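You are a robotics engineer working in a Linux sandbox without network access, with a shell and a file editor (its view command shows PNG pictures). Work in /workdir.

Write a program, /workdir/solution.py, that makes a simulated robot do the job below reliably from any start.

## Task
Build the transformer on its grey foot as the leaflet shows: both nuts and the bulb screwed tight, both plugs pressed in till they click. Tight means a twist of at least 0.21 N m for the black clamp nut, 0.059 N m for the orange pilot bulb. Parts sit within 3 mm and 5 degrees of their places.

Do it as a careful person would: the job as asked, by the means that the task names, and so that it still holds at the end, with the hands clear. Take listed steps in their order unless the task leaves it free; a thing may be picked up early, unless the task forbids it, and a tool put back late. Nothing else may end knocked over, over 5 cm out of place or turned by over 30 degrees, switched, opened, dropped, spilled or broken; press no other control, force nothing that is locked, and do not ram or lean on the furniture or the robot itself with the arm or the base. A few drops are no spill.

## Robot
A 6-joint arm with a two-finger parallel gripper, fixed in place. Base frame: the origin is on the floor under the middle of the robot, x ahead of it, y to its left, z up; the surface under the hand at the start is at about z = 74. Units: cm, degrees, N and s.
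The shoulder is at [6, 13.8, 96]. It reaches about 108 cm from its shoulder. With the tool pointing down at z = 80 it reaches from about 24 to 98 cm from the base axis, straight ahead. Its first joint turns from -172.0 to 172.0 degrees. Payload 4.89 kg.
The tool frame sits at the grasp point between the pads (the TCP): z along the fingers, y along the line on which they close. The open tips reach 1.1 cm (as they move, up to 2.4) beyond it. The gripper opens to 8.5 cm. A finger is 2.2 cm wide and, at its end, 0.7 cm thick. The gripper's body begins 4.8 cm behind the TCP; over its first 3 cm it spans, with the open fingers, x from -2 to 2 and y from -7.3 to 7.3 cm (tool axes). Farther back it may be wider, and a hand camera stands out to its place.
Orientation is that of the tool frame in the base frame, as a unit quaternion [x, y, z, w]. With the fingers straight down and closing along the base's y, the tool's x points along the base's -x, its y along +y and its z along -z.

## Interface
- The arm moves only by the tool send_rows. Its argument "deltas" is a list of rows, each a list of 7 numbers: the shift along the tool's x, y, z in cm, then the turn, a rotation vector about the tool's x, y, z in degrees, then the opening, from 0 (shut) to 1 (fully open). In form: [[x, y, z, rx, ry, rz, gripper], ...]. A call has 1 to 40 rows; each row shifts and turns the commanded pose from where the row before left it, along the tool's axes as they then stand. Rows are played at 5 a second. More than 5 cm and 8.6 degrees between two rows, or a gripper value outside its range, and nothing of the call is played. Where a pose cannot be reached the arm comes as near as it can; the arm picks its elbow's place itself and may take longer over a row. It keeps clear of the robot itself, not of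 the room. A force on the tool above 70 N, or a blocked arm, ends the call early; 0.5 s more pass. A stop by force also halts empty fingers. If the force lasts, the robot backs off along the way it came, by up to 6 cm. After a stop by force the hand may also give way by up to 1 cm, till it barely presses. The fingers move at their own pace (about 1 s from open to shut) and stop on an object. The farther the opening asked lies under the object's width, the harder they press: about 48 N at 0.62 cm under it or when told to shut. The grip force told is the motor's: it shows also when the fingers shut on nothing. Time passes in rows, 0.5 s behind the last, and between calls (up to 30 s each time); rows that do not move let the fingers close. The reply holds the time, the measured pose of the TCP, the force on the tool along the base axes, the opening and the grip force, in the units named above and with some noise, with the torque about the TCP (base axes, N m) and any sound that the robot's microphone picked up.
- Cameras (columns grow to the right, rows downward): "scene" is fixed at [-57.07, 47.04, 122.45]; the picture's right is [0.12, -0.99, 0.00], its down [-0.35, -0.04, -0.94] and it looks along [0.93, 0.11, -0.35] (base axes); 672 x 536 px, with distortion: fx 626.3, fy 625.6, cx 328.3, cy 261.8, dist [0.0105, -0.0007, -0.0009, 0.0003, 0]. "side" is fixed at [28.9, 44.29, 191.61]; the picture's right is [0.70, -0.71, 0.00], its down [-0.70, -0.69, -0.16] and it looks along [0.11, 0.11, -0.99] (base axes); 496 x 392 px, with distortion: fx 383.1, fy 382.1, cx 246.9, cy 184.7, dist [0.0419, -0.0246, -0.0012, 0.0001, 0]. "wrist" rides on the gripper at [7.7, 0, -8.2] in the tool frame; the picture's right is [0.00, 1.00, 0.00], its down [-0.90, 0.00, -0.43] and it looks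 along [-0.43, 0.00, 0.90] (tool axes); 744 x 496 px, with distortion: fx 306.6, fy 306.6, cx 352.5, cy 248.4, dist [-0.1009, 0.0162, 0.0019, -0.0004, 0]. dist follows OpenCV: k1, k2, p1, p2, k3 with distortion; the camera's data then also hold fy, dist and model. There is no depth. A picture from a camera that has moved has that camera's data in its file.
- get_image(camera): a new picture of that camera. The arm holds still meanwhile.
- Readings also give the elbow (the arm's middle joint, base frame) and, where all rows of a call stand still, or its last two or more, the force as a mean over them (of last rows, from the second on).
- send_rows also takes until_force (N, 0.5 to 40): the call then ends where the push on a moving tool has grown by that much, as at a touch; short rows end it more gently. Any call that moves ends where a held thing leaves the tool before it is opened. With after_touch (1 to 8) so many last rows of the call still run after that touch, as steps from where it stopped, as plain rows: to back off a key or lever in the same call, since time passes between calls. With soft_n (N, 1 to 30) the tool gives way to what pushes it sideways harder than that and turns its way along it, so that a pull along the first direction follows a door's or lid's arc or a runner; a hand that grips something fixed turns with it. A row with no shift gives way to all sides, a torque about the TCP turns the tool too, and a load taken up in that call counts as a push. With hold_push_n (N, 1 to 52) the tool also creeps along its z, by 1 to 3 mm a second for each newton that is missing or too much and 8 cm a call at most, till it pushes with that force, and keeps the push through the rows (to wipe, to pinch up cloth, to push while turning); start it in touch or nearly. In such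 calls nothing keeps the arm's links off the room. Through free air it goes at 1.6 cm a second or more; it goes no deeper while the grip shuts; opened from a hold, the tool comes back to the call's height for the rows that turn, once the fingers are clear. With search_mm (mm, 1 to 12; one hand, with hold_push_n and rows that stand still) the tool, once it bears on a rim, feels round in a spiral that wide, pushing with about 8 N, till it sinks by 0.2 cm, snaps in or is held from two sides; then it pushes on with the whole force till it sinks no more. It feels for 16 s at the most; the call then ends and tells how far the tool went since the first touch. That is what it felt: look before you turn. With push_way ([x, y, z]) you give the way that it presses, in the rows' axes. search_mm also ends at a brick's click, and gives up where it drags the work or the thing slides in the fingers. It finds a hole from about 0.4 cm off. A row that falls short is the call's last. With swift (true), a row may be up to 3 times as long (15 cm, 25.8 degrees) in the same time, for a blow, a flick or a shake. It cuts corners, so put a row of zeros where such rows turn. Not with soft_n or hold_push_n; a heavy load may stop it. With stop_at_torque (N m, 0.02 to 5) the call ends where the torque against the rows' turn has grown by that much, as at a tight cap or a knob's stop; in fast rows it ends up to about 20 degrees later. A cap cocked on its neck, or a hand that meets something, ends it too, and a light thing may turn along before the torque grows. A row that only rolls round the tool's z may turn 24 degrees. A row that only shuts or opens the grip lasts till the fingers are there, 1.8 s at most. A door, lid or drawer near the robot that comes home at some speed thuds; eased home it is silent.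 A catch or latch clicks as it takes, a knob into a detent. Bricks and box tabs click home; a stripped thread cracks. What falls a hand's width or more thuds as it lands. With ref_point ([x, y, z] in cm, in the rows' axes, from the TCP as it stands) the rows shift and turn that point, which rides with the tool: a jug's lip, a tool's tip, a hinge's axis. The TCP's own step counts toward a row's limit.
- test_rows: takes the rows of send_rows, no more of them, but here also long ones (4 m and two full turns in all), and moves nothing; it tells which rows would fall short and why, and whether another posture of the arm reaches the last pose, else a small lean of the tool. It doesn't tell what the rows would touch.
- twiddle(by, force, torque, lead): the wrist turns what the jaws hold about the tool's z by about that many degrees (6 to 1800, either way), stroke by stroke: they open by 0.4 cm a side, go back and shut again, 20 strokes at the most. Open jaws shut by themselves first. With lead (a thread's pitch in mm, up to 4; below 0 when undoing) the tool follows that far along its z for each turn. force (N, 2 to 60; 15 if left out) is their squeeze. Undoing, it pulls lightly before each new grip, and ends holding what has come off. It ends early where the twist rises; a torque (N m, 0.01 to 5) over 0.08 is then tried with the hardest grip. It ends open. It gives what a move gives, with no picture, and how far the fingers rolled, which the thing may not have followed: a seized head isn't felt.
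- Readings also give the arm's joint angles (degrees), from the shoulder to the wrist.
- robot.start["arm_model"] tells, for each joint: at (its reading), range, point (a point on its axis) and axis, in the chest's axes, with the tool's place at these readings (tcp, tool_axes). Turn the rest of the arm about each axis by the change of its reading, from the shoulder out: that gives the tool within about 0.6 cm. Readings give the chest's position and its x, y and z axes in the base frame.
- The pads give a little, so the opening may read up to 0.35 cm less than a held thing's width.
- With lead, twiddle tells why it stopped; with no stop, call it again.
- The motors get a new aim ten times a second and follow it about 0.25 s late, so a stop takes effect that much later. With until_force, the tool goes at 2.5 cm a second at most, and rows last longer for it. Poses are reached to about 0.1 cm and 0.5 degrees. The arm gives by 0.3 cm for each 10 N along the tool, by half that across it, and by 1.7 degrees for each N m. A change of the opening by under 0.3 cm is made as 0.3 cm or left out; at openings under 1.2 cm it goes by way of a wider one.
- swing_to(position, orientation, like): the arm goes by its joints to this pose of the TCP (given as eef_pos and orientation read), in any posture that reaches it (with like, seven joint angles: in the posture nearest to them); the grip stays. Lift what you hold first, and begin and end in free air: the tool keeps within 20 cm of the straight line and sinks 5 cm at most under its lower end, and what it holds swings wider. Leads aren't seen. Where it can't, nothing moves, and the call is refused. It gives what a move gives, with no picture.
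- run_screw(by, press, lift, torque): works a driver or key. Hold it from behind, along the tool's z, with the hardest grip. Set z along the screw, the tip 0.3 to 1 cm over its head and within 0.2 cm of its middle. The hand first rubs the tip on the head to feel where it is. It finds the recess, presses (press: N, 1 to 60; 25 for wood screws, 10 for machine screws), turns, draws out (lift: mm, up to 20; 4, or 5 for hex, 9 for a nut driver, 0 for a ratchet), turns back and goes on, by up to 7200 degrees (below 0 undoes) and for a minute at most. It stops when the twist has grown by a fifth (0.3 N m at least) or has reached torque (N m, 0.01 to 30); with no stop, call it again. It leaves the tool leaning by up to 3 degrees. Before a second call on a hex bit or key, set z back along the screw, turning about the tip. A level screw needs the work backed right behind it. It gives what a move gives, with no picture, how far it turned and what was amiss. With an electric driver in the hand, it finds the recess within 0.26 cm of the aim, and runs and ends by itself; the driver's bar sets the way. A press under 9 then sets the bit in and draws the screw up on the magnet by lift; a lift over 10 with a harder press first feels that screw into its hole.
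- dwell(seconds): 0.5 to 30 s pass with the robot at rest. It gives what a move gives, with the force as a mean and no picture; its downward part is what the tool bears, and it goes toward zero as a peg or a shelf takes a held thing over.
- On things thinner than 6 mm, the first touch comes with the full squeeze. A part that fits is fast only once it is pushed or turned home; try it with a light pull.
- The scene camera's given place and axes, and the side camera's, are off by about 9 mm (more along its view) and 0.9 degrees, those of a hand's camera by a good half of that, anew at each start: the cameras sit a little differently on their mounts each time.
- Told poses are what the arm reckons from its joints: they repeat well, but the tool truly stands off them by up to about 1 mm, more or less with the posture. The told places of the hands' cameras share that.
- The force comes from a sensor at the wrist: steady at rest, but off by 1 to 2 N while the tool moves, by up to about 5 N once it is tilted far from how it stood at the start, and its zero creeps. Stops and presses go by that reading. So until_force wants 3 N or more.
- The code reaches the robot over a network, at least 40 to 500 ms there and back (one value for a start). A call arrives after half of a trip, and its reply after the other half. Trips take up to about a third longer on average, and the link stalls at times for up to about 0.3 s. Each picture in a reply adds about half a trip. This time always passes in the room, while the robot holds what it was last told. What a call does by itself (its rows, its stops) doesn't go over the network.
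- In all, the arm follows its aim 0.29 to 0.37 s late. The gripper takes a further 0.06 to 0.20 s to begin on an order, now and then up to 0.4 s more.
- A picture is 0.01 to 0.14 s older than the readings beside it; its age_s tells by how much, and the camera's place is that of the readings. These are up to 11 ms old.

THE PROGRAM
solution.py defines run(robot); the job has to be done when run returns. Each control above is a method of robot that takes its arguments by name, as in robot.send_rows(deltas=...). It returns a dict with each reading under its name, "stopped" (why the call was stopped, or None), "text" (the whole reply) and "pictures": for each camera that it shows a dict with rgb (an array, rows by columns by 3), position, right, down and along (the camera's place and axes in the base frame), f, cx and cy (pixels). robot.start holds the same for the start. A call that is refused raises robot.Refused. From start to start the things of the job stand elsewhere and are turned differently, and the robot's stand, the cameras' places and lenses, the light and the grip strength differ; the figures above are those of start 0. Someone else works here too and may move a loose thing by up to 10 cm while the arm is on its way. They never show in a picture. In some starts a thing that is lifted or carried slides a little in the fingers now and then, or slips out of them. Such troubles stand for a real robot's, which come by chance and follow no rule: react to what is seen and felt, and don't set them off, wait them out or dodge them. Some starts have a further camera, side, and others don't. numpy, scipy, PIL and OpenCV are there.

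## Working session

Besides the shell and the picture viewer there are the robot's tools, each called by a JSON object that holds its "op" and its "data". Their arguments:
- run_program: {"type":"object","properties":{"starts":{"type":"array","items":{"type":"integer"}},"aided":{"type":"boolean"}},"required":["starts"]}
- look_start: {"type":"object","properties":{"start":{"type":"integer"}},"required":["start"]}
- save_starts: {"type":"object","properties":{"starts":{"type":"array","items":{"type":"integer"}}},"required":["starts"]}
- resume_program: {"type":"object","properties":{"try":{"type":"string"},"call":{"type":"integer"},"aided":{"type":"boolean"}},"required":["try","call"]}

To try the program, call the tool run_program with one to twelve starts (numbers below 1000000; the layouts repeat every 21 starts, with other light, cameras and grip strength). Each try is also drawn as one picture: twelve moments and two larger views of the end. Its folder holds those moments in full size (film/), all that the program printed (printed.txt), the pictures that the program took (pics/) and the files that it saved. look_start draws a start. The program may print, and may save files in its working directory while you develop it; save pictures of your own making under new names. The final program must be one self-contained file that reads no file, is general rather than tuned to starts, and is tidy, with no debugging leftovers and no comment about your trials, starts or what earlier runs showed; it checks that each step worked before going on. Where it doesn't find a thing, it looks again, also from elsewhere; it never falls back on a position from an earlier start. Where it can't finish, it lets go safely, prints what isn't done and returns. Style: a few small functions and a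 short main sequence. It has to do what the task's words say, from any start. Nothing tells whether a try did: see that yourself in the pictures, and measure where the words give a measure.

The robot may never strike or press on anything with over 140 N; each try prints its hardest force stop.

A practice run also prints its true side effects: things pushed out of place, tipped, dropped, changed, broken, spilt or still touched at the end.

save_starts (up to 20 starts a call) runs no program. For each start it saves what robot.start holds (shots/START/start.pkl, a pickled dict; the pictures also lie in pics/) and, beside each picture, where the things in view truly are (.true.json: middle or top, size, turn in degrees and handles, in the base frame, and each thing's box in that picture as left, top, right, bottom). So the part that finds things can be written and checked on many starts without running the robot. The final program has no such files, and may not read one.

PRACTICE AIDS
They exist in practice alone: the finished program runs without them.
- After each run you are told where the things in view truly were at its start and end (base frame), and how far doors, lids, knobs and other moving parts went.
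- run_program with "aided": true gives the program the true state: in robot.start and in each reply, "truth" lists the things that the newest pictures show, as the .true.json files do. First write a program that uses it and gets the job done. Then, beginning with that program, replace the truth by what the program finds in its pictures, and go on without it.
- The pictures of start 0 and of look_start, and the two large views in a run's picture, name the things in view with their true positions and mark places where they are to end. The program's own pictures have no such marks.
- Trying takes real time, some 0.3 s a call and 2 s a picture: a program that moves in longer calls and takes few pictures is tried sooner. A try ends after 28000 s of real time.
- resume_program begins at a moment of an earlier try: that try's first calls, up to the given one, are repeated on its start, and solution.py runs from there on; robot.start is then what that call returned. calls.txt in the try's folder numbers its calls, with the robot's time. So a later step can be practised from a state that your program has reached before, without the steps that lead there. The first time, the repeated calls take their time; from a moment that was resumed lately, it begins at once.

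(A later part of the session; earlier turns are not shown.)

```bash
cd /workdir && cat src/h_cell.py src/e_arm.py
```

```text
from g_find import *

# ---------------------------------------------------------------- moving and looking

CLEAREST = ["blue coil", "red coil", "plug", "bulb", "saddle", "nut", "bar", "holder", "core", "yoke"]


def covers(base, point):
    """Whether a point lies over the foot or a board."""
    return (np.abs(apply(inv(base.pose), point)[:2]) < base.shape.half[:2]).all()


def patch(spot, reach, step=0.5):
    """A grid on the bench around a spot."""
    return plane(pose((*spot[:2], BENCH)), *[np.arange(-reach, reach, step)] * 2)


def raised(thing):
    """Whether a thing is held up by a seat or a stand."""
    return thing.pose is not None and (apply(thing.pose, thing.shape.corners)[:, 2].min() > BENCH + 1.6
                                       or bool(thing.stands) and slant(thing.pose[:3, 2]) < 15)


class Cell:
    """The robot and what it knows of the things around it."""

    def __init__(self, robot):
        self.arm = Arm(robot)
        self.foot, self.parts = make_kit()
        self.leaflet, self.boards = Thing("leaflet", ROOM), make_boards()
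        self.fix = np.eye(4)        # how the hand's camera is off its told place
        self.held = None
        self.gripped = self.in_hand = None      # its pose in the tool's axes: as it looks in pictures, and as it is taken to be
        self.felt = np.zeros(3)                 # what a touch has added to that

    def things(self, *skip):
        return [t for t in (self.foot, *self.parts, *self.boards) if t.pose is not None and t not in (self.held, *skip)]

    def obstacles(self, *skip):
        """Shapes with their poses, the room's first."""
        return [(t.shape, t.pose) for t in (self.leaflet, *self.things(*skip)) if t.pose is not None]

    def points(self, opening=None):
        """The points that ride with the tool."""
        hand = hand_points(round(self.arm.width if opening is None else opening, 1))
        return np.vstack([hand, load_points(self.held, inv(self.in_hand))]) if self.held else hand

    def way_to(self, goal, opening=None):
        tallest = max([2 * p.shape.half[2] for p in self.parts if not p.built and p is not self.held], default=0)
        return route(self.arm.pose, goal, self.points(opening), self.obstacles(), BENCH + 1.5 + tallest)

    def travel(self, goal):
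        way = self.way_to(goal)
        if way is None:
            raise Trouble("no free way")
        self.arm.go(*way, rest=2)

    def look(self):
        picture = self.arm.picture()
        return View(picture, self.arm.pose, self.arm.width, self.fix)

    def look_at(self, point, distance, earlier=(), target=None):
        """Takes a picture of a point, from another side than the earlier views."""
        point = np.r_[point[:2], max(point[2], BENCH + 0.5)]
        for farther, blockers in (*((farther, self.obstacles(target)) for farther in (0, 7, 16)), (7, ())):
            tools = viewpoints(point, distance + farther, self.arm.pose, earlier)
            for tool in tools[room_for(tools, self.points(), self.obstacles()) > 1.5][:25]:
                way = not hidden(point + UP, tool, blockers) and self.way_to(tool)
                if way:
                    self.arm.go(*way, rest=2)
                    return self.look()
        raise Trouble("no place to look from")

    def ground(self):
        return plane(self.leaflet.pose, range(-50, 60, 2), range(-54, 6, 2)).reshape(-1, 3)

    def clues(self, views, *skip):
        """What the views show besides the known things."""
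        known = self.obstacles(*skip, *self.boards)
        return [Clues(view, self.ground(), known) for view in views], known

    def spot_furniture(self, views, ahead):
        """Places the boards, the leaflet behind them and the foot between them."""
        ground = np.array([apply(ahead, r * heading(b)) for r in range(45, 76, 2) for b in range(-45, 46, 2)])
        known = []

        def spot(thing, grid, least):
            merit, T = find(thing, [Clues(view, ground, known) for view in views], grid, known)
            if merit < least:
                raise Trouble(f"the {thing.name} is not to be seen")
            known.append((thing.shape, T))
            return pose((*T[:2, 3], BENCH)) @ turn(z=bearing(T[:3, 0]))

        planks = [spot(board, plane(ahead, range(25, 110), range(-70, 70)), 0.25) for board in self.boards]
        left, right = sorted(planks, key=lambda T: -(inv(ahead) @ T)[1, 3])
        yaw = bearing(right[:3, 3] - left[:3, 3])
        between = pose((left[:3, 3] + right[:3, 3]) / 2) @ turn(z=yaw)
        for board, T in zip(self.boards, (left, right)):
            board.pose = T @ turn(z=180 * (T[:3, 0] @ between[:3, 0] < 0))
        self.leaflet.pose = find_leaflet([Clues(view, ground, ()) for view in views], between @ shift(y=27), 1)
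        known.append((Body([PROP]), self.leaflet.pose))
        self.foot.pose = spot(self.foot, plane(between, range(-25, 26), range(-25, 20)), 0.2)

    def find_furniture(self):
        """Finds the leaflet, the foot and the boards; the foot also shows how the camera sits on the hand."""
        ahead = pose((*SHOULDER[:2], BENCH)) @ turn(z=work_bearing(self.arm.robot.start["pictures"]["scene"]))
        views = []
        for sides in ((28, 0, -28), (-45, -14, 14, 45)):
            for side in sides:
                self.travel(ahead @ turn(z=side) @ shift(52, 0, 30) @ turn(y=160))
                views.append(self.look())
            try:
                self.spot_furniture(views, ahead)
                break
            except Trouble:
                if len(views) > 3:
                    raise
        close = []
        for distances in ((30, 30, 30, 22, 22), (36, 26, 26)):
            for distance in distances:
                close.append(self.look_at(self.foot.pose[:3, 3] + 4 * UP, distance, close[-3:], self.foot))
            self.foot.pose, share, fix = calibrate(self.foot, self.clues(close, self.foot)[0])
            self.fix = self.fix @ fix
            for view in views:
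                view.pose = view.pose @ fix
            if share > 0.55:
                break
        else:
            raise Trouble("the views of the foot do not agree")
        views += close
        for step in (1, 0.25):
            self.leaflet.pose = find_leaflet([Clues(view, self.ground(), ()) for view in views], self.leaflet.pose, step)
        for board in self.boards:
            board.pose = best_fit(board.shape, around(board.pose, 1.5), views, (2, 2, 0.03, 0.1, 0.1, 3),
                                  self.obstacles(board)[1:], reaches=(8, 5, 3, 2))[0]
        return views

    def seek(self, thing, views, grid, count):
        """Looks for a loose part beside the known things, or else on the foot; gives how sure it is, and the pose."""
        clues, known = self.clues(views, thing)
        found = find(thing, clues, grid, known, count)
        if found[0] < 0.3:
            merit, T = find(thing, self.clues(views, thing, self.foot)[0], grid + 1.8 * UP, self.obstacles(thing), count)
            found = (merit, T) if merit > 0.45 else found
        return found

    def survey(self, views=()):
        """Looks over the whole bench for the loose parts."""
        views, wanted = list(views), [p for p in self.parts if not p.built and not raised(p)]
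        for x, y in ((-15, -45), (-45, -45), (-42, -15), (-15, -15), (15, -15), (42, -15), (45, -45), (15, -45)):
            try:
                views.append(self.look_at(apply(self.leaflet.pose, (x, y, 9)), 27, target=self.foot))
            except Trouble as trouble:
                print(f"No view of one place: {trouble}.")
        grid = plane(self.leaflet.pose, np.arange(-62, 63, 0.7), np.arange(-58, 10, 0.7))
        for thing in wanted:
            thing.pose = None
        for thing in sorted(wanted, key=lambda t: CLEAREST.index(t.name)):
            merit, T = self.seek(thing, views, grid, 4)
            thing.pose = T if merit > 0.25 else None

    def close_ups(self, thing, farther=0, earlier=()):
        views = list(earlier)
        for _ in range(2):
            views.append(self.look_at(thing.middle, 17 + thing.shape.radius + farther, views, thing))
        return views[-2:]

    def refit(self, thing, views, spread=(0.3, 0.3, 0.3, 5, 5, 5)):
        """Corrects a thing's pose a little; gives the share of its edges that show there."""
        if thing.name == "bulb" and slant(thing.pose[:3, 2]) < 15:      # little but its glass shows, which tells no tilt
            x, y, z = apply(thing.pose, 2.2 * UP) - 2.2 * UP
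            parked = z < BENCH + 1.5
            thing.pose = shift(x, y, BENCH + thing.stands[0][2, 3] if parked else z) @ turn(z=bearing(thing.pose[:3, 0]))
            spread = np.minimum(spread, (1, 1, 0.001 if parked else 1, 0.01, 0.01, 0.01))
        thing.pose, share, _ = fit(thing.shape, thing.pose, views, spread, self.obstacles(thing)[1:], (4, 3, 2, 1.5))
        return share

    def glimpse(self, bulb, view):
        """The pose of the bulb by one view alone, taken to lie flat on a board or on the bench; None if it does not show so."""
        merit, T = self.seek(bulb, [view], patch(bulb.middle, 8), 1)
        if merit < 0.25 or slant(T[:3, 2]) < 45:
            return None
        sight, radius = apply(T, bulb.shape.middle) - view.eye, bulb.shape.half[0]
        high, low = (view.eye + sight * (BENCH + floor + radius - view.eye[2]) / sight[2] - radius * UP for floor in (0.9, 0))
        T = resting(bulb, X, high if any(covers(board, high) for board in self.boards) else low, bearing(-T[:3, 2]))
        return fit(bulb.shape, T, [view], (0.3, 0.3, 0.01, 0.01, 0.01, 5), self.obstacles(bulb)[1:])[0]

    def watch(self, bulb, view, lead):
        """Tells by a second view from the same place whether the bulb moves; if so, takes it to be where it is so many seconds on."""
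        since, first = self.arm.reading["clock"], self.glimpse(bulb, view)
        if first is not None:
            seconds = self.arm.call("dwell", seconds=3)["clock"] - since
            second = self.glimpse(bulb, self.look())
        way = np.zeros(3) if first is None or second is None else (second - first)[:3] @ (*bulb.shape.middle, 1) * (1, 1, 0)
        print("watch", first is not None and (round(seconds, 1), apply(first, bulb.shape.middle)), way)  # dbg
        bulb.moving = np.linalg.norm(way) > 0.15
        if bulb.moving:
            bulb.pose = moved(second, way * lead / seconds)
        return bulb.moving

    def locate(self, thing):
        """Finds a loose part anew from two sides, close up, and again if it has moved; gives the views."""
        misses, vain = 0, []
        for _ in range(8):
            if thing.pose is None or misses == 3:
                self.survey()
            if thing.pose is None:
                break
            spot, views = thing.middle, self.close_ups(thing, 9 * (misses == 1), vain[-4:])
            if raised(thing) and self.refit(thing, views) > 0.6:
                return views
            merit, T = self.seek(thing, views, patch(spot, 16), 2)
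            print("locate", thing.name, round(merit, 2), T is not None and apply(T, thing.shape.middle) - spot)  # dbg
            if merit < 0.3:
                misses, vain, thing.pose = misses + 1, vain + views, resting(thing, thing.rests[0], np.r_[spot[:2], BENCH], 0)
                continue
            thing.pose, sunk = T, apply(T, thing.shape.corners)[:, 2].min() < BENCH - 0.35
            if thing.name == "bulb" and self.watch(thing, views[-1], 20):
                return views
            if not sunk and np.linalg.norm(thing.middle - spot) < 3:
                self.refit(thing, views)
                return views
        raise Trouble(f"the {thing.name} is not to be found")

    def follow(self, base):
        """Checks whether the foot or the board with the stands has been moved, with all that it carries."""
        before, views = base.pose, []
        for _ in range(4):
            views.append(self.look_at(base.middle, 28, views, base))
        riders = {part: inv(before) @ part.pose for part in (base, *self.parts) if part is base or raised(part) and covers(base, part.middle)}

        def put(T):
            for thing, seat in riders.items():
                thing.pose = T @ seat

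        def fitted(T):
            put(T)
            return fit(base.shape, T, views, (0.5, 0.5, 0.02, 0.02, 0.02, 2), self.obstacles(base)[1:])[:2]

        T, share = fitted(before)
        print("follow", base.name, round(share, 2), np.array(gap(before, T)))  # dbg
        if share < 0.55:
            clues, known = self.clues(views, *riders)
            rough = find(base, clues, patch(base.middle, 14, 1), known, yaws=bearing(before[:3, 0]) + np.array([-50, 50]))[1]
            starts = [before] if rough is None else [before, pose((*rough[:2, 3], before[2, 3])) @ turn(z=bearing(rough[:3, 0]))]
            T, share = max((fitted(guess) for start in starts for guess in around(start, 0.8)), key=lambda found: found[1])
            print("follow wide", round(share, 2), np.array(gap(before, T)))  # dbg
        put(T if share > 0.45 and np.dot(gap(before, T), (1, 0.1)) > 0.2 else before)
from d_fit import *

# ---------------------------------------------------------------- the arm

SHOULDER = np.array([6.0, 0.0, 96.0])
UPPER_ARM, FOREARM, WRIST = 42.5, 39.2, (13.35, 10.0, 24.2)
LOWEST, HIGHEST = np.array([[-100, -90, 1, -60, 15, -168], [118, 105, 156, 265, 165, 168]])
BALLS = np.array([7.5] * 2 + [4.8] * 19)
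OPEN, BENT = 8.52, 11.0      # the full opening, and the least bend that plans leave in the elbow


def upright_plane(q1):
    """Directions along and across the plane in which the arm works."""
    c, s, o = np.cos(q1), np.sin(q1), np.zeros_like(q1)
    return np.concatenate([c, s, o], -1), np.concatenate([-s, c, o], -1)


def joints_for(tools):
    """Joint angles for tool poses; the elbow reads 0 where the arm is too short."""
    x, z, wrist = tools[..., :3, 0], tools[..., :3, 2], tools[..., :3, 3] - WRIST[2] * tools[..., :3, 2] - SHOULDER
    east, north = wrist[..., :1], wrist[..., 1:2]
    q1 = np.arctan2(north, east) - np.arcsin(np.minimum(WRIST[0] / np.hypot(east, north), 1))
    ahead, across = upright_plane(q1)
    link = unit(np.cross(z, across))
    far, high = (dot(wrist - WRIST[1] * link, axis) for axis in (ahead, UP))
    q3 = np.arccos(np.clip((far ** 2 + high ** 2 - UPPER_ARM ** 2 - FOREARM ** 2) / (2 * UPPER_ARM * FOREARM), -1, 1))
    q2 = np.arctan2(far, high) - np.arctan2(FOREARM * np.sin(q3), UPPER_ARM + FOREARM * np.cos(q3))
    q4 = q2 + q3 + np.arctan2(dot(link, UP), dot(link, ahead))
    q6 = np.arctan2(dot(x, np.cross(link, z)), -dot(x, link))
    return np.degrees(np.concatenate([q1, q2, q3, q4, np.arccos(np.clip(dot(z, across), -1, 1)), q6], -1))


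def posture(joints):
    """Tool poses for rows of joint angles, and the middles of balls that cover the arm."""
    q1, q2, q3, q4, q5, q6 = np.radians(joints).T[..., None]
    ahead, across = upright_plane(q1)
    elbow = SHOULDER + UPPER_ARM * (np.sin(q2) * ahead + np.cos(q2) * UP)
    end = elbow + FOREARM * (np.sin(q2 + q3) * ahead + np.cos(q2 + q3) * UP)
    link = np.cos(q4 - q2 - q3) * ahead + np.sin(q4 - q2 - q3) * UP
    wrist = end + WRIST[0] * across + WRIST[1] * link
    z = np.cos(q5) * across + np.sin(q5) * np.cross(across, link)
    x = np.sin(q6) * np.cross(link, z) - np.cos(q6) * link
    tools = np.tile(np.eye(4), (len(x), 1, 1))
    tools[:, :3] = np.stack([x, np.cross(z, x), z, wrist + WRIST[2] * z], -1)
    balls = [elbow + 13 * across, elbow, *(elbow + (end - elbow) * share for share in np.linspace(0.1, 1, 10)),
             *(end + step * across for step in (-2, 3, 7, 11)), *(wrist - step * link for step in (11, 7, 3, -1)), wrist - 2 * z]
    return tools, np.stack(balls, 1)


def allowed(joints):
    """Within the joints' ranges and clear of the robot's own mast."""
    return ((joints > LOWEST) & (joints < HIGHEST)).all(-1) & (joints[..., 1] > -5 - 0.27 * (102 - joints[..., 0]))


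def sweep(a, b):
    """Joint angles in small steps from a to b."""
    return np.linspace(a, b, 2 + int(np.max(np.abs(b - a) / (2, 2, 3, 4, 4, 8))))


class Arm:
    def __init__(self, robot):
        self.robot, self.reading, self.opening = robot, robot.start, OPEN
        self.error, self.mounts, self.idle_force = np.eye(4), [], 0

    @property
    def told(self):
        return pose(self.reading["eef_pos"], Rotation.from_quat(self.reading["orientation"]).as_matrix())

    @property
    def pose(self):
        return self.told @ self.error

    def picture(self):
        """A picture of the hand's camera. From here on the tool's pose is reckoned so that it agrees with the camera's."""
        picture = self.robot.get_image(camera="wrist")["pictures"]["wrist"]
        self.mounts.append(inv(self.told) @ camera_pose(picture))
        self.error = self.mounts[-1] @ inv(np.mean(self.mounts[:20], axis=0))
        self.idle_force = self.reading["ft_force"][2]       # pictures are taken in free air
        return picture

    @property
    def width(self):
        return self.reading["gripper_width"]

    def grips(self):
        return self.width > 1 and self.reading["grip_force"] > 5

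    def call(self, control, **arguments):
        try:
            self.reading = getattr(self.robot, control)(**arguments)
        except self.robot.Refused as refusal:
            raise Trouble(f"the robot refused a call: {refusal}") from refusal
        return self.reading

    def rows(self, start, poses, pace=1.0):
        """Rows through the poses; at pace 1 they are as long as the robot takes them."""
        poses = [start, *poses]
        lengths = [np.max(np.divide(gap(a, b), (4.6 * pace, 8 * pace))) + 1e-6 for a, b in zip(poses, poses[1:])]
        marks = np.cumsum([0, *lengths])
        places = np.interp(np.linspace(0, marks[-1], int(marks[-1]) + 2), marks, range(len(poses)))
        path = [blend(poses[int(p)], poses[min(int(p) + 1, len(poses) - 1)], p % 1) for p in places]
        return [[*(inv(a) @ b)[:3, 3], *turn_between(a, b)] for a, b in zip(path, path[1:])]

    def play(self, rows, **options):
        """Sends rows; tells whether all of them ran."""
        for i in range(0, len(rows), 40):
            deltas = [[*map(float, row), float(np.clip(self.opening / OPEN, 0, 1))] for row in rows[i:i + 40]]
            reading = self.call("send_rows", deltas=deltas, **options)
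            if reading["stopped"] or any(key.startswith("out of reach") for key in reading):
                return False
        return True

    def move(self, *poses, pace=1.0, rest=1, **options):
        return self.play(self.rows(self.pose, poses, pace) + [[0] * 6] * rest, **options)

    def go(self, *poses, **options):
        if not self.move(*poses, **options):
            raise Trouble(f"the arm stopped on its way: {self.reading['stopped'] or 'out of reach'}")

    def set_fingers(self, opening):
        self.opening = opening
        self.play([[0] * 6] * 2)
```

{"op": "resume_program", "data": {"try": "runs/035_start675216", "call": 544}}

```text
start 675216: the program ran to its end; ended at 1656 s after 61 calls; force stops 0; side effects: none; picture: runs/039_start675216/film.png
truly, at the start (base frame, cm): transformer foot middle [37.0, 57.7, 81.3], turned 111.0 degrees; iron core middle [10.2, 42.6, 78.8], turned -21.0 degrees; blue coil middle [8.5, 83.0, 76.6], turned -48.0 degrees; red coil middle [57.5, 55.4, 77.5], turned -117.0 degrees; iron yoke middle [16.0, 66.5, 75.9], turned -78.0 degrees; rubber saddle middle [18.9, 58.4, 75.2], turned -69.0 degrees; clamp bar middle [3.1, 68.9, 76.2], turned 18.0 degrees; black clamp nut middle [65.0, 64.7, 75.7], turned 102.0 degrees; black clamp nut middle [83.0, 49.7, 75.7], turned -10.0 degrees; yellow link plug middle [60.5, 39.4, 75.0], turned 8.0 degrees; white bulb holder middle [74.8, 77.0, 74.9], turned 126.0 degrees; orange pilot bulb middle [76.3, 51.1, 75.8], turned -75.0 degrees; left transformer parts board middle [6.9, 57.5, 74.8], turned 18.0 degrees; transformer leaflet middle [38.0, 83.1, 87.3], turned 0.0 degrees
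truly, at the end (base frame, cm): transformer foot middle [36.9, 57.7, 81.3], turned 111.0 degrees; iron core middle [36.0, 57.3, 79.7], turned -69.0 degrees; blue coil middle [39.1, 54.8, 80.4], turned 111.0 degrees; red coil middle [36.5, 61.3, 80.4], turned 111.0 degrees; iron yoke middle [36.0, 57.4, 84.6], turned -69.0 degrees; rubber saddle middle [36.0, 57.4, 85.5], turned -69.0 degrees; clamp bar middle [36.0, 57.3, 86.7], turned 111.0 degrees; black clamp nut middle [33.0, 65.0, 88.0], turned 170.0 degrees; black clamp nut middle [38.9, 49.7, 88.0], turned 57.0 degrees; yellow link plug middle [41.9, 55.9, 79.8], turned -69.0 degrees; white bulb holder middle [39.3, 62.4, 80.3], turned -69.0 degrees; orange pilot bulb middle [39.4, 62.4, 83.2], turned -121.0 degrees; transformer leaflet middle [38.0, 83.1, 87.3], turned 0.0 degrees; right transformer parts board middle [69.5, 57.9, 75.2], turned 9.0 degrees; left transformer parts board middle [6.8, 57.5, 74.8], turned 18.0 degrees
```

```bash
cd /workdir && grep -v "^ *[0-9]* \(send_rows\|get_image\)" runs/039_start675216/log.txt | cut -c1-200 | head -70; ls runs/039_start675216
```

```text
  #1 1467s 2  p=39.00 62.27 88.42 F=-0.1 0.8 0.4 M=-0.12 0.01 -0.05 w=1.77/17  
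  #2 pic 0 
  #3 1469s 3  p=39.23 62.23 88.42 F=-0.2 0.1 0.1 M=-0.06 -0.01 -0.03 w=1.77/17  
  #4 pic 1 
   slid? 0.45 0.71
   held [ 0.11 -0.01 -0.26] [ 0.05 -0.93 -0.01] 0.71
      base [-0.03 -0.01 -0.01] [-0.    0.   -0.06] 0.69
  #5 1471s 3  p=39.62 61.81 87.51 F=-0.4 0.5 0.1 M=-0.11 -0.01 -0.03 w=1.77/17  
  #6 1475s 21 until_force=4 p=39.69 61.81 86.33 F=0.2 0.2 1.6 M=0.01 0.06 0.00 w=1.77/17 stopped in row 14: touch 
   felt [-0.11  0.    0.17]
  #7 1476s 1  p=39.69 61.81 87.09 F=-0.6 0.5 -0.2 M=-0.09 -0.08 -0.02 w=1.77/18  
  #8 1477s 3  p=39.21 62.23 86.74 F=0.2 0.3 0.1 M=-0.07 0.06 -0.04 w=1.77/17  
  #9 pic 2 
   held [ 0.   -0.01  0.  ] [ 0.04  0.   -0.01] 0.69
      base [ 0. -0. -0.] [-0. -0. -0.] 0.46
  #10 1479s 3  p=39.21 62.22 86.28 F=0.0 0.3 0.5 M=0.01 0.01 -0.04 w=1.77/17  
  #11 1480s 7 until_force=7 p=39.19 62.20 85.91 F=0.3 0.2 1.2 M=0.00 0.00 -0.01 w=1.77/17 stopped in row 5: touch 
down to 0.54
  #12 1498s 3 hold_push_n=12 search_mm=3 p=39.01 62.44 85.83 F=0.1 0.2 8.1 M=-0.19 -0.01 -0.02 w=1.77/19  {'the tool went since the first touch': [-0.17, 0.21, -0.09]}
searched to 0.46
  #13 1499s 3  p=39.02 62.44 85.83 F=-0.4 -1.5 8.1 M=-0.06 0.06 -0.04 w=1.71/19  
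  #14 1501s 3  p=39.02 62.44 85.83 F=-0.3 -1.5 8.5 M=-0.09 0.09 -0.04 w=1.71/19  
  #15 1502s 3  p=39.03 62.44 85.83 F=-0.2 -1.1 6.6 M=-0.01 0.07 -0.03 w=1.71/19  
  #16 1503s 3  p=39.03 62.44 85.83 F=0.0 -0.8 4.7 M=-0.02 0.05 -0.03 w=1.77/19  
  #17 1505s 3  p=39.03 62.44 85.83 F=0.1 -0.8 4.5 M=-0.01 0.07 -0.03 w=1.71/19  
  #18 1506s 3  p=39.03 62.44 85.83 F=0.3 -0.3 2.8 M=-0.01 0.07 -0.02 w=1.71/19  
  #19 1508s 3  p=39.03 62.44 85.83 F=0.5 0.1 1.0 M=0.03 0.07 -0.02 w=1.71/20  
  #20 1509s 3  p=39.03 62.44 85.83 F=0.2 0.1 0.3 M=0.00 0.06 -0.02 w=1.71/19  
  #21 1510s 3  p=39.03 62.52 85.85 F=0.9 -1.0 -1.9 M=0.05 0.05 0.00 w=1.71/19  
  #22 1512s 3  p=39.02 62.53 85.86 F=0.9 -0.7 -2.1 M=0.06 0.06 0.00 w=1.71/19  
  #23 1513s 3  p=39.04 62.52 85.90 F=0.6 -0.8 -4.1 M=0.02 0.07 -0.02 w=1.71/19  
   pull 4.3 10
  #24 1516s 2  p=39.04 62.53 85.86 F=0.2 -0.2 -0.2 M=0.05 0.08 -0.01 w=2.64/0  
  #25 1517s 5  p=38.42 62.22 91.03 F=-0.3 0.2 -0.1 M=-0.05 -0.04 -0.05 w=2.64/0  
== mount
  #26 pic 3 
  #27 1520s 7  p=41.43 66.15 91.73 F=-1.8 -0.1 -1.2 M=-0.11 -0.15 0.11 w=2.64/0  
  #28 pic 4 
   fits [np.float64(0.58), np.float64(0.39), np.float64(0.66)]
sits bulb [ 0.31 -0.02  0.37] [ 0.04 -0.06 -1.83] 0.66
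  #29 1521s 2  p=41.43 66.15 91.73 F=-1.7 0.2 -1.8 M=-0.15 -0.15 0.12 w=3.03/0  
  #30 1524s 8  p=39.31 62.59 90.23 F=-0.1 0.8 -0.5 M=-0.20 0.05 -0.01 w=3.03/0  
  #31 pic 5 
  #32 1525s 3  p=39.26 62.55 88.17 F=-0.2 0.5 -0.5 M=-0.06 0.02 0.02 w=3.03/0  
  #33 1527s 3 until_force=8 p=39.23 62.67 86.28 F=-0.6 0.5 -0.0 M=-0.09 -0.03 -0.01 w=3.03/0  
  #34 1594s twiddle by=1080 force=20 torque=0.07965 lead=1.2 p=39.26 62.48 86.00 F=-0.3 0.2 0.2 M=-0.04 -0.01 -0.01 w=2.73/0  {'fingers rolled': 1020.0, 'strokes': 7}
  #35 1618s twiddle by=1080 force=20 torque=0.07965 lead=1.2 p=39.31 62.44 86.03 F=-0.8 0.9 -0.1 M=-0.13 -0.07 -0.02 w=2.64/0 the twist at the wrist rose to the torque asked for {'fingers rolled': 37.
  #36 1619s 2  p=39.31 62.44 86.03 F=-0.7 0.7 -0.1 M=-0.10 -0.06 -0.01 w=2.64/0  
  #37 1621s 2  p=39.31 62.44 86.03 F=-0.6 0.7 -0.1 M=-0.12 -0.09 -0.02 w=1.8/19  
  #38 1623s 2  p=39.33 62.40 86.04 F=-0.6 -0.1 0.1 M=-0.09 -0.13 0.03 w=1.8/19  
  #39 1624s 2  p=39.34 62.36 86.04 F=0.2 -0.7 0.2 M=-0.17 -0.06 0.09 w=1.8/19  
   twist 0.1 2
  #40 1626s 2  p=39.34 62.36 86.04 F=-0.1 0.5 0.1 M=-0.10 -0.02 -0.02 w=2.97/0  
  #41 1627s 5  p=39.35 62.38 91.05 F=-0.5 0.5 -0.1 M=-0.12 -0.06 -0.05 w=2.97/0  
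  #42 pic 6 
  #43 1630s 8  p=40.22 66.17 91.94 F=-1.3 -0.0 -1.0 M=-0.08 -0.10 0.05 w=2.97/0  
  #44 pic 7 
   fits [np.float64(0.88), np.float64(0.88), np.float64(0.88)]
sits bulb [0.07 0.05 0.13] [ 0.04 -0.06 -1.83] 0.88
== place again
  #45 1632s 3  p=40.20 66.26 92.05 F=-1.6 0.2 -1.0 M=-0.10 -0.16 0.07 w=2.97/0  
  #46 pic 8 
  #47 1636s 14  p=40.54 63.08 92.88 F=-0.6 0.8 -0.5 M=-0.15 -0.06 -0.01 w=2.97/0  
  #48 pic 9 
  #49 1639s 2  p=40.53 63.08 92.87 F=-0.5 0.8 -0.3 M=-0.13 0.00 -0.01 w=3.36/0  
  #50 1641s 3  p=39.25 62.32 90.11 F=-0.6 0.7 0.2 M=-0.13 -0.07 -0.02 w=3.36/0  
  #51 pic 10 
take bulb shift [0.06 0.  ] [0.64 0.39] lean 0.0 grasp [0.   0.   3.51] [1. 0. 0.] [ 0. -0. -1.] 3.4 holder
  #52 1642s 3  p=39.25 62.33 88.06 F=-0.2 1.1 0.3 M=-0.17 -0.03 0.03 w=3.36/0  
  #53 1645s 3 until_force=8 p=39.22 62.33 84.99 F=-0.5 0.7 0.2 M=-0.09 -0.08 -0.02 w=3.36/0  
calls.txt
film
film.png
log.pkl
log.txt
pics
printed.txt
solution.py
```

```bash
cd /workdir && ls -d runs/*_start11 runs/*_start32 runs/*_start53 runs/*_start74 2>/dev/null; ls shots | tr '\n' ' '; echo; cat src/f_world.py
```

```text
runs/008_start11
runs/030_start32
runs/034_start11
0 1 10 11 12 13 14 15 16 17 18 19 2 20 21 22 23 3 38 4 42 5 59 6 7 8 9 
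from e_arm import *

# ---------------------------------------------------------------- free space and plans

WALLS = [block((-150, 150), (12, 30), (0, 120)), block((64.5, 90), (-120, 30), (0, 120)),
         block((-150, 150), (-25.5, 30), (63.5, 120)), block((-150, 150), (9, 30), (50, 120)),
         block((-150, 150), (-200, -66), (-3, -1))]
PROP = np.array([(x, y, z) for x in (-21, 21) for y, z in ((-9.65, 0), (4.4, 26.5), (9.7, 0))])
ROOM = Body([*WALLS, PROP])                             # walls, cupboard, floor and leaflet, in the leaflet's axes
TIGHT_ROOM = Body([*WALLS, PROP * (0.87, 1, 1)])        # the same where the leaflet's edge may be brushed
APPROACH, MOST_LEAN = 5.0, 68


@lru_cache(None)
def hand_points(width):
    """Points on the hand at this opening, each with the room it needs."""
    points = []
    for i, corners in enumerate(hand_solids(width)):
        hull, (step, room) = ConvexHull(corners), ((0.8, 0.12), (1.3, 0.35), (1.9, 0.8))[(i > 1) + (i > 7)]
        points += [(*p, room) for p, _ in Shape.hull_skin(hull, step)] + [(*p, room) for p in corners[hull.vertices]]
        if i < 2:
            points += [(*e[0], room) for e in Shape.hull_edges(hull, 0.5)]
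    return np.array(points)


def load_points(thing, grasp):
    """Points on a held thing, in the tool's axes, each with the room it needs."""
    points = apply(inv(grasp), np.vstack([thing.shape.corners[::4], thing.shape.edge[::6]]))
    return np.c_[points, np.full(len(points), 0.2)]


def lowest(tools, points):
    return (tools[:, 2, :3] @ points[:, :3].T - points[:, 3]).min(1) + tools[:, 2, 3]


def room_at(places, needs, obstacles):
    spare = np.minimum(places[..., 2] - BENCH - needs, 2)
    needs = np.broadcast_to(needs, spare.shape)
    for body, T in obstacles:
        local = apply(inv(T), places)
        near = (np.abs(local - body.middle) < body.half + 2 + needs[..., None]).all(-1)
        if near.any():
            spare[near] = np.minimum(spare[near], body.distance(local[near]) - needs[near])
    return spare.min(-1)


def room_for(tools, points, obstacles):
    """The room to spare, up to 2 cm, for the arm and the points that ride with the tool; below 0 out of reach."""
    joints = joints_for(tools)
    spare = np.full(len(tools), -1.0)
    able = allowed(joints) & (np.linalg.norm(tools[:, :2, 3] - SHOULDER[:2], axis=1) > 19)
    if able.any():
        places = points[:, :3] @ tools[able, :3, :3].transpose(0, 2, 1) + tools[able, None, :3, 3]
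        spare[able] = np.min([room_at(places, points[:, 3], obstacles), room_at(posture(joints[able])[1], BALLS, obstacles),
                              np.maximum((joints[able, 2] - BENT) / 4, -0.5)], axis=0)
    return spare


def route(start, goal, points, obstacles, floor):
    """Poses of a short free way that keeps above the floor except at its ends; None if there is none."""
    ends = joints_for(np.array([start, goal]))
    steps = [*itertools.product((3, 6, 10, 15, 21), (0,), (0,)), *itertools.product((8, 16), (14,), (-50, 0, 50))]
    above = [moved(T, UP * rise - heading(bearing(T[:3, 3]) + way) * pull) for T in (start, goal) for rise, pull, way in steps]
    upright = [(q1, q2, q3, q2 + q3, 90, q6) for q1, *_, q6 in ends for q2, q3 in ((-2, 108), (-4, 122), (12, 104))]
    stops = np.vstack([joints_for(np.array(above)), upright])
    stops = np.vstack([ends, stops[room_for(posture(stops)[0], points, obstacles) > 0.5]])
    places = posture(stops)[0][:, :3, 3]
    costs = (np.abs(stops[:, None] - stops) / (4, 5, 8, 8, 8, 8)).max(-1) + np.linalg.norm(places[:, None] - places, axis=2) / 5 + 1
    at_ends = np.clip(room_for(np.array([start, goal]), points, obstacles), -0.9, 0.6)

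    @lru_cache(None)
    def leg(i, j):
        tools = posture(sweep(stops[i], stops[j]))[0][1:]
        away = tools[:, None, :3, 3] - places[:2]
        needed = np.minimum((at_ends - 0.05 + 0.2 * np.linalg.norm(away, axis=2)).min(1), 1.5)
        low = (lowest(tools, points) < floor) & (np.linalg.norm(away[..., :2], axis=2).min(1) > 5)
        return None if low.any() or (room_for(tools, points, obstacles) < needed).any() else tools

    while True:
        before, way = dijkstra(costs, indices=0, return_predecessors=True)[1], [1]
        if before[1] < 0:
            return None
        while way[0]:
            way.insert(0, before[way[0]])
        blocked = next((pair for pair in zip(way, way[1:]) if leg(*pair) is None), None)
        if blocked is None:
            return [T for pair in zip(way, way[1:]) for T in leg(*pair)][:-1] + [goal]
        costs[blocked] = 0


@dataclass(eq=False)
class Grasp:
    pose: np.ndarray        # of the tool, in the thing's axes
    width: float
    opening: float
    cost: float


@lru_cache(None)
def grasps(thing, scant):
    """Ways to hold a thing: from any side of a grip, deep or shallow, the fingers opened wide or barely.

    The scant ones are many more and take it by as little as an edge.
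    """
    bites = [(1.1, 0, 0), (0.7, 0, 0.1), (0.4, 0, 0.5), (0, 0, 1.5), (-0.3, 0, 3)]
    bites += [(bite, side * (1.1 - bite), cost) for bite, cost in ((0.55, 0.7), (0.35, 1.4)) for side in (1, -1)]
    angles, twists, spares = np.arange(0, 360, 7.5), (0,), ((1.6, 0), (0.7, 1))
    if scant:
        bites = [(bite, aside, 0) for bite in (0.6, 0, -0.3, -0.6) for aside in (-1, -0.5, 0, 0.5, 1)]
        angles, twists, spares = np.arange(0, 360, 3.75), (0, -7.5, 7.5), ((0.6, 0),)
    pad = np.array(list(itertools.product(np.linspace(-0.95, 0.95, 11), (0,), np.linspace(-2.05, -0.15, 11))))
    dent, found = min(0.2, thing.squeeze / 4), []
    for (rank, (point, closing, width)), twist, angle, side in itertools.product(enumerate(thing.grips), twists, angles, (1, -1)):
        along = X if closing[2] else UP
        grip = pose(point) @ turn(z=twist) @ pose(axes=np.c_[np.cross(side * closing, along), side * closing, along]) @ turn(y=angle)
        for (bite, aside, cost), (spare, risk) in itertools.product(bites, spares):
            tool, points = grip @ shift(aside, 0, bite - 1.1 - 0.94 * finger_drop(width)), hand_points(width + spare)
            touch = min(np.sum(thing.shape.distance(apply(grip, pad + (aside, y, bite))) < 0) for y in (width / 2 - dent, dent - width / 2))
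            if touch >= (7 if scant else 11) and (thing.shape.distance(apply(tool, points[:, :3])) > points[:, 3]).all():
                found.append(Grasp(tool, width, width + spare, cost + risk + (abs(point[0]) + rank + abs(twist)) / 10 + scant * 36 / touch))
    return found


def holds(grasp, places, lean):
    """(cost, index) of the places at which the arm reaches a thing by this grasp within the lean, cheapest first."""
    tools = places @ grasp.pose
    leans = slant(-tools[:, :3, 2])
    if leans.min() > lean:
        return []
    joints = joints_for(tools)
    able = (leans <= lean) & allowed(joints) & (joints[:, 2] > BENT) & (lowest(tools, hand_points(grasp.width)) > BENCH)
    costs = (leans / 45) ** 2 + (joints[:, 5] / 250) ** 2 + (slant(tools[:, :3, 1]) - 90) ** 2 / 400 + 14 / joints[:, 2].clip(1)
    return sorted((costs[i], i) for i in np.flatnonzero(able))


def hidden(point, tool, obstacles):
    """Whether something stands between the hand's camera and a point."""
    return any(body.hides(apply(inv(T), [point]), apply(inv(T), (tool @ MOUNT)[:3, 3]))[0] for body, T in obstacles)


def plans(thing, starts, goals, lean, obstacles, scant=False):
    """Ways to take a thing from one of the starts to one of the goals, best first: (grasp, start, goal)."""
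    places = np.array([T @ twin for T in (*starts, *goals) for twin in thing.twins])
    count = len(thing.twins) * len(starts)

    def drawback(grasp, i):
        tool, middle, lift = places[i] @ grasp.pose, apply(places[i], thing.shape.middle), UP * (2.5 + thing.entry * (i >= count))
        if any(np.linalg.norm(tool[:3, 3] - place) < 0.7 for place in thing.missed):
            return np.inf
        nearing = np.array([tool @ shift(z=-back) for back in (0, 2, APPROACH)])
        for tools, width in ((nearing, grasp.opening), (np.array([tool, moved(tool, lift)]), grasp.width)):
            if room_for(tools, hand_points(width), obstacles).min() < 0:
                return np.inf
        if i < count:
            return 0.5 * hidden(middle, nearing[-1], obstacles)
        return 1.5 * hidden(middle + lift - 2 * UP, moved(tool, lift - 2 * UP), obstacles)

    queue, rated = [], set()
    for grasp in grasps(thing, scant) if goals else ():
        picks = holds(grasp, places[:count], MOST_LEAN)
        puts = picks and [(2 * cost, count + i) for cost, i in holds(grasp, places[count:], lean)]
        if puts:
            own = grasp.cost + thing.failures * CHANCE.random()
            heapq.heappush(queue, (own + picks[0][0] + puts[0][0], id(grasp), own, grasp, picks, puts))
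    while queue and len(rated) < 4000:
        *_, own, grasp, picks, puts = heapq.heappop(queue)
        options = next((options for options in (puts, picks) if (grasp, options[0][1]) not in rated), None)
        if options:
            cost, i = options.pop(0)
            rated.add((grasp, i))
            bisect.insort(options, (cost + drawback(grasp, i), i))
        else:
            yield grasp, places[picks.pop(0)[1]], places[puts[0][1]]
        if picks and picks[0][0] + puts[0][0] < np.inf:
            heapq.heappush(queue, (own + picks[0][0] + puts[0][0], id(grasp), own, grasp, picks, puts))


def detours(thing, spot, goals, obstacles):
    """Ways to put a thing down on the spot so that it can go to a goal from there."""
    for up in thing.rests:
        places = [resting(thing, up, spot, yaw) for yaw in range(0, 360, 30)]
        onward = {start.tobytes(): start for _, start, _ in itertools.islice(plans(thing, places, goals, thing.lean, obstacles), 40)}
        yield from itertools.islice(plans(thing, [thing.pose], [*onward.values()], MOST_LEAN, obstacles), 4)


def fetches(thing, spot, obstacles):
    """Ways to bring a thing to the spot at all, lying as it best can."""
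    for (scant, room), up in itertools.product(((False, ROOM), (True, ROOM), (True, TIGHT_ROOM)), thing.rests):
        places = [resting(thing, up, spot, yaw) for yaw in range(0, 360, 30)]
        yield from itertools.islice(plans(thing, [thing.pose], places, MOST_LEAN, [(room, obstacles[0][1]), *obstacles[1:]], scant), 4)


def resting(thing, up, spot, yaw):
    """The pose of a thing that lies on a spot with this direction of it up."""
    T = turn(z=yaw) @ pose(axes=Rotation.align_vectors([UP], [up])[0].as_matrix())
    middle, lowest = apply(T, thing.shape.middle), apply(T, thing.shape.corners)[:, 2].min()
    return moved(T, spot - np.r_[middle[:2], lowest])


def settled(thing):
    """A thing's pose, laid flat where it differs from that by less than pictures can tell."""
    ups = np.array([(thing.pose @ twin)[:3, :3] @ up for twin in thing.twins for up in thing.rests])
    up, middle = ups[slant(ups).argmin()], shift(*thing.middle)
    if np.radians(slant(up)) * thing.shape.radius > 0.2 or thing.name == "bulb":
        return thing.pose
    return middle @ turn(*np.degrees(np.cross(up, UP))) @ inv(middle) @ thing.pose


def plane(T, xs, ys):
    """A grid of points in the ground plane of a pose."""
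    return apply(T, np.stack(np.meshgrid(xs, ys, 0, indexing="ij"), -1)[:, :, 0])


def free_spot(obstacles, leaflet, near, whim=0):
    """A bare place on the bench within easy reach; whim varies the choice."""
    spots = plane(leaflet, range(-44, 45, 2), range(-52, -20, 2)).reshape(-1, 3) * (1, 1, 0) + BENCH * UP
    corners = [apply(T, body.skin)[:, :2] for body, T in obstacles[1:]]
    room = np.minimum(cKDTree(np.vstack(corners)).query(spots[:, :2])[0], 13) + whim * CHANCE.random(len(spots))
    x, y, _ = (spots - SHOULDER).T
    strain = np.abs(np.hypot(x, y) - 56) / 5 + (np.abs(np.degrees(np.arctan2(y, x)) - 22) - 90).clip(0)
    return spots[np.argmax(room - strain - np.linalg.norm(spots - near, axis=1) / 25)]


def viewpoints(point, distance, here, earlier):
    """Tool poses from which the hand's camera sees a point; near ones with a fresh line of sight come first."""
    outward, sight = bearing(point - SHOULDER), np.array([-np.sin(np.radians(20)), 0, np.cos(np.radians(20))])
    leans = [(0, 0), (0, -20), *itertools.product((-45, 0, 45), (20, 40))]
    tools = np.array([pose(point) @ turn(z=outward + way) @ turn(y=180 - lean) @ turn(z=roll) @ pose(-MOUNT[:3, 3] - distance * sight)
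                      for way, lean in leans for roll in range(0, 360, 30)])
    lines = unit((tools @ MOUNT)[:, :3, 3] - point)
    costs = np.abs(joints_for(tools) - joints_for(here)).max(1) / 100 + (slant(lines) / 45) ** 2 + slant(-tools[:, :3, 2]) / 60
    for view in earlier:
        costs += 4 * np.clip(1 - np.linalg.norm(lines - unit(view.eye - point), axis=1) / 0.6, 0, 1)
    return tools[np.argsort(costs)]
```

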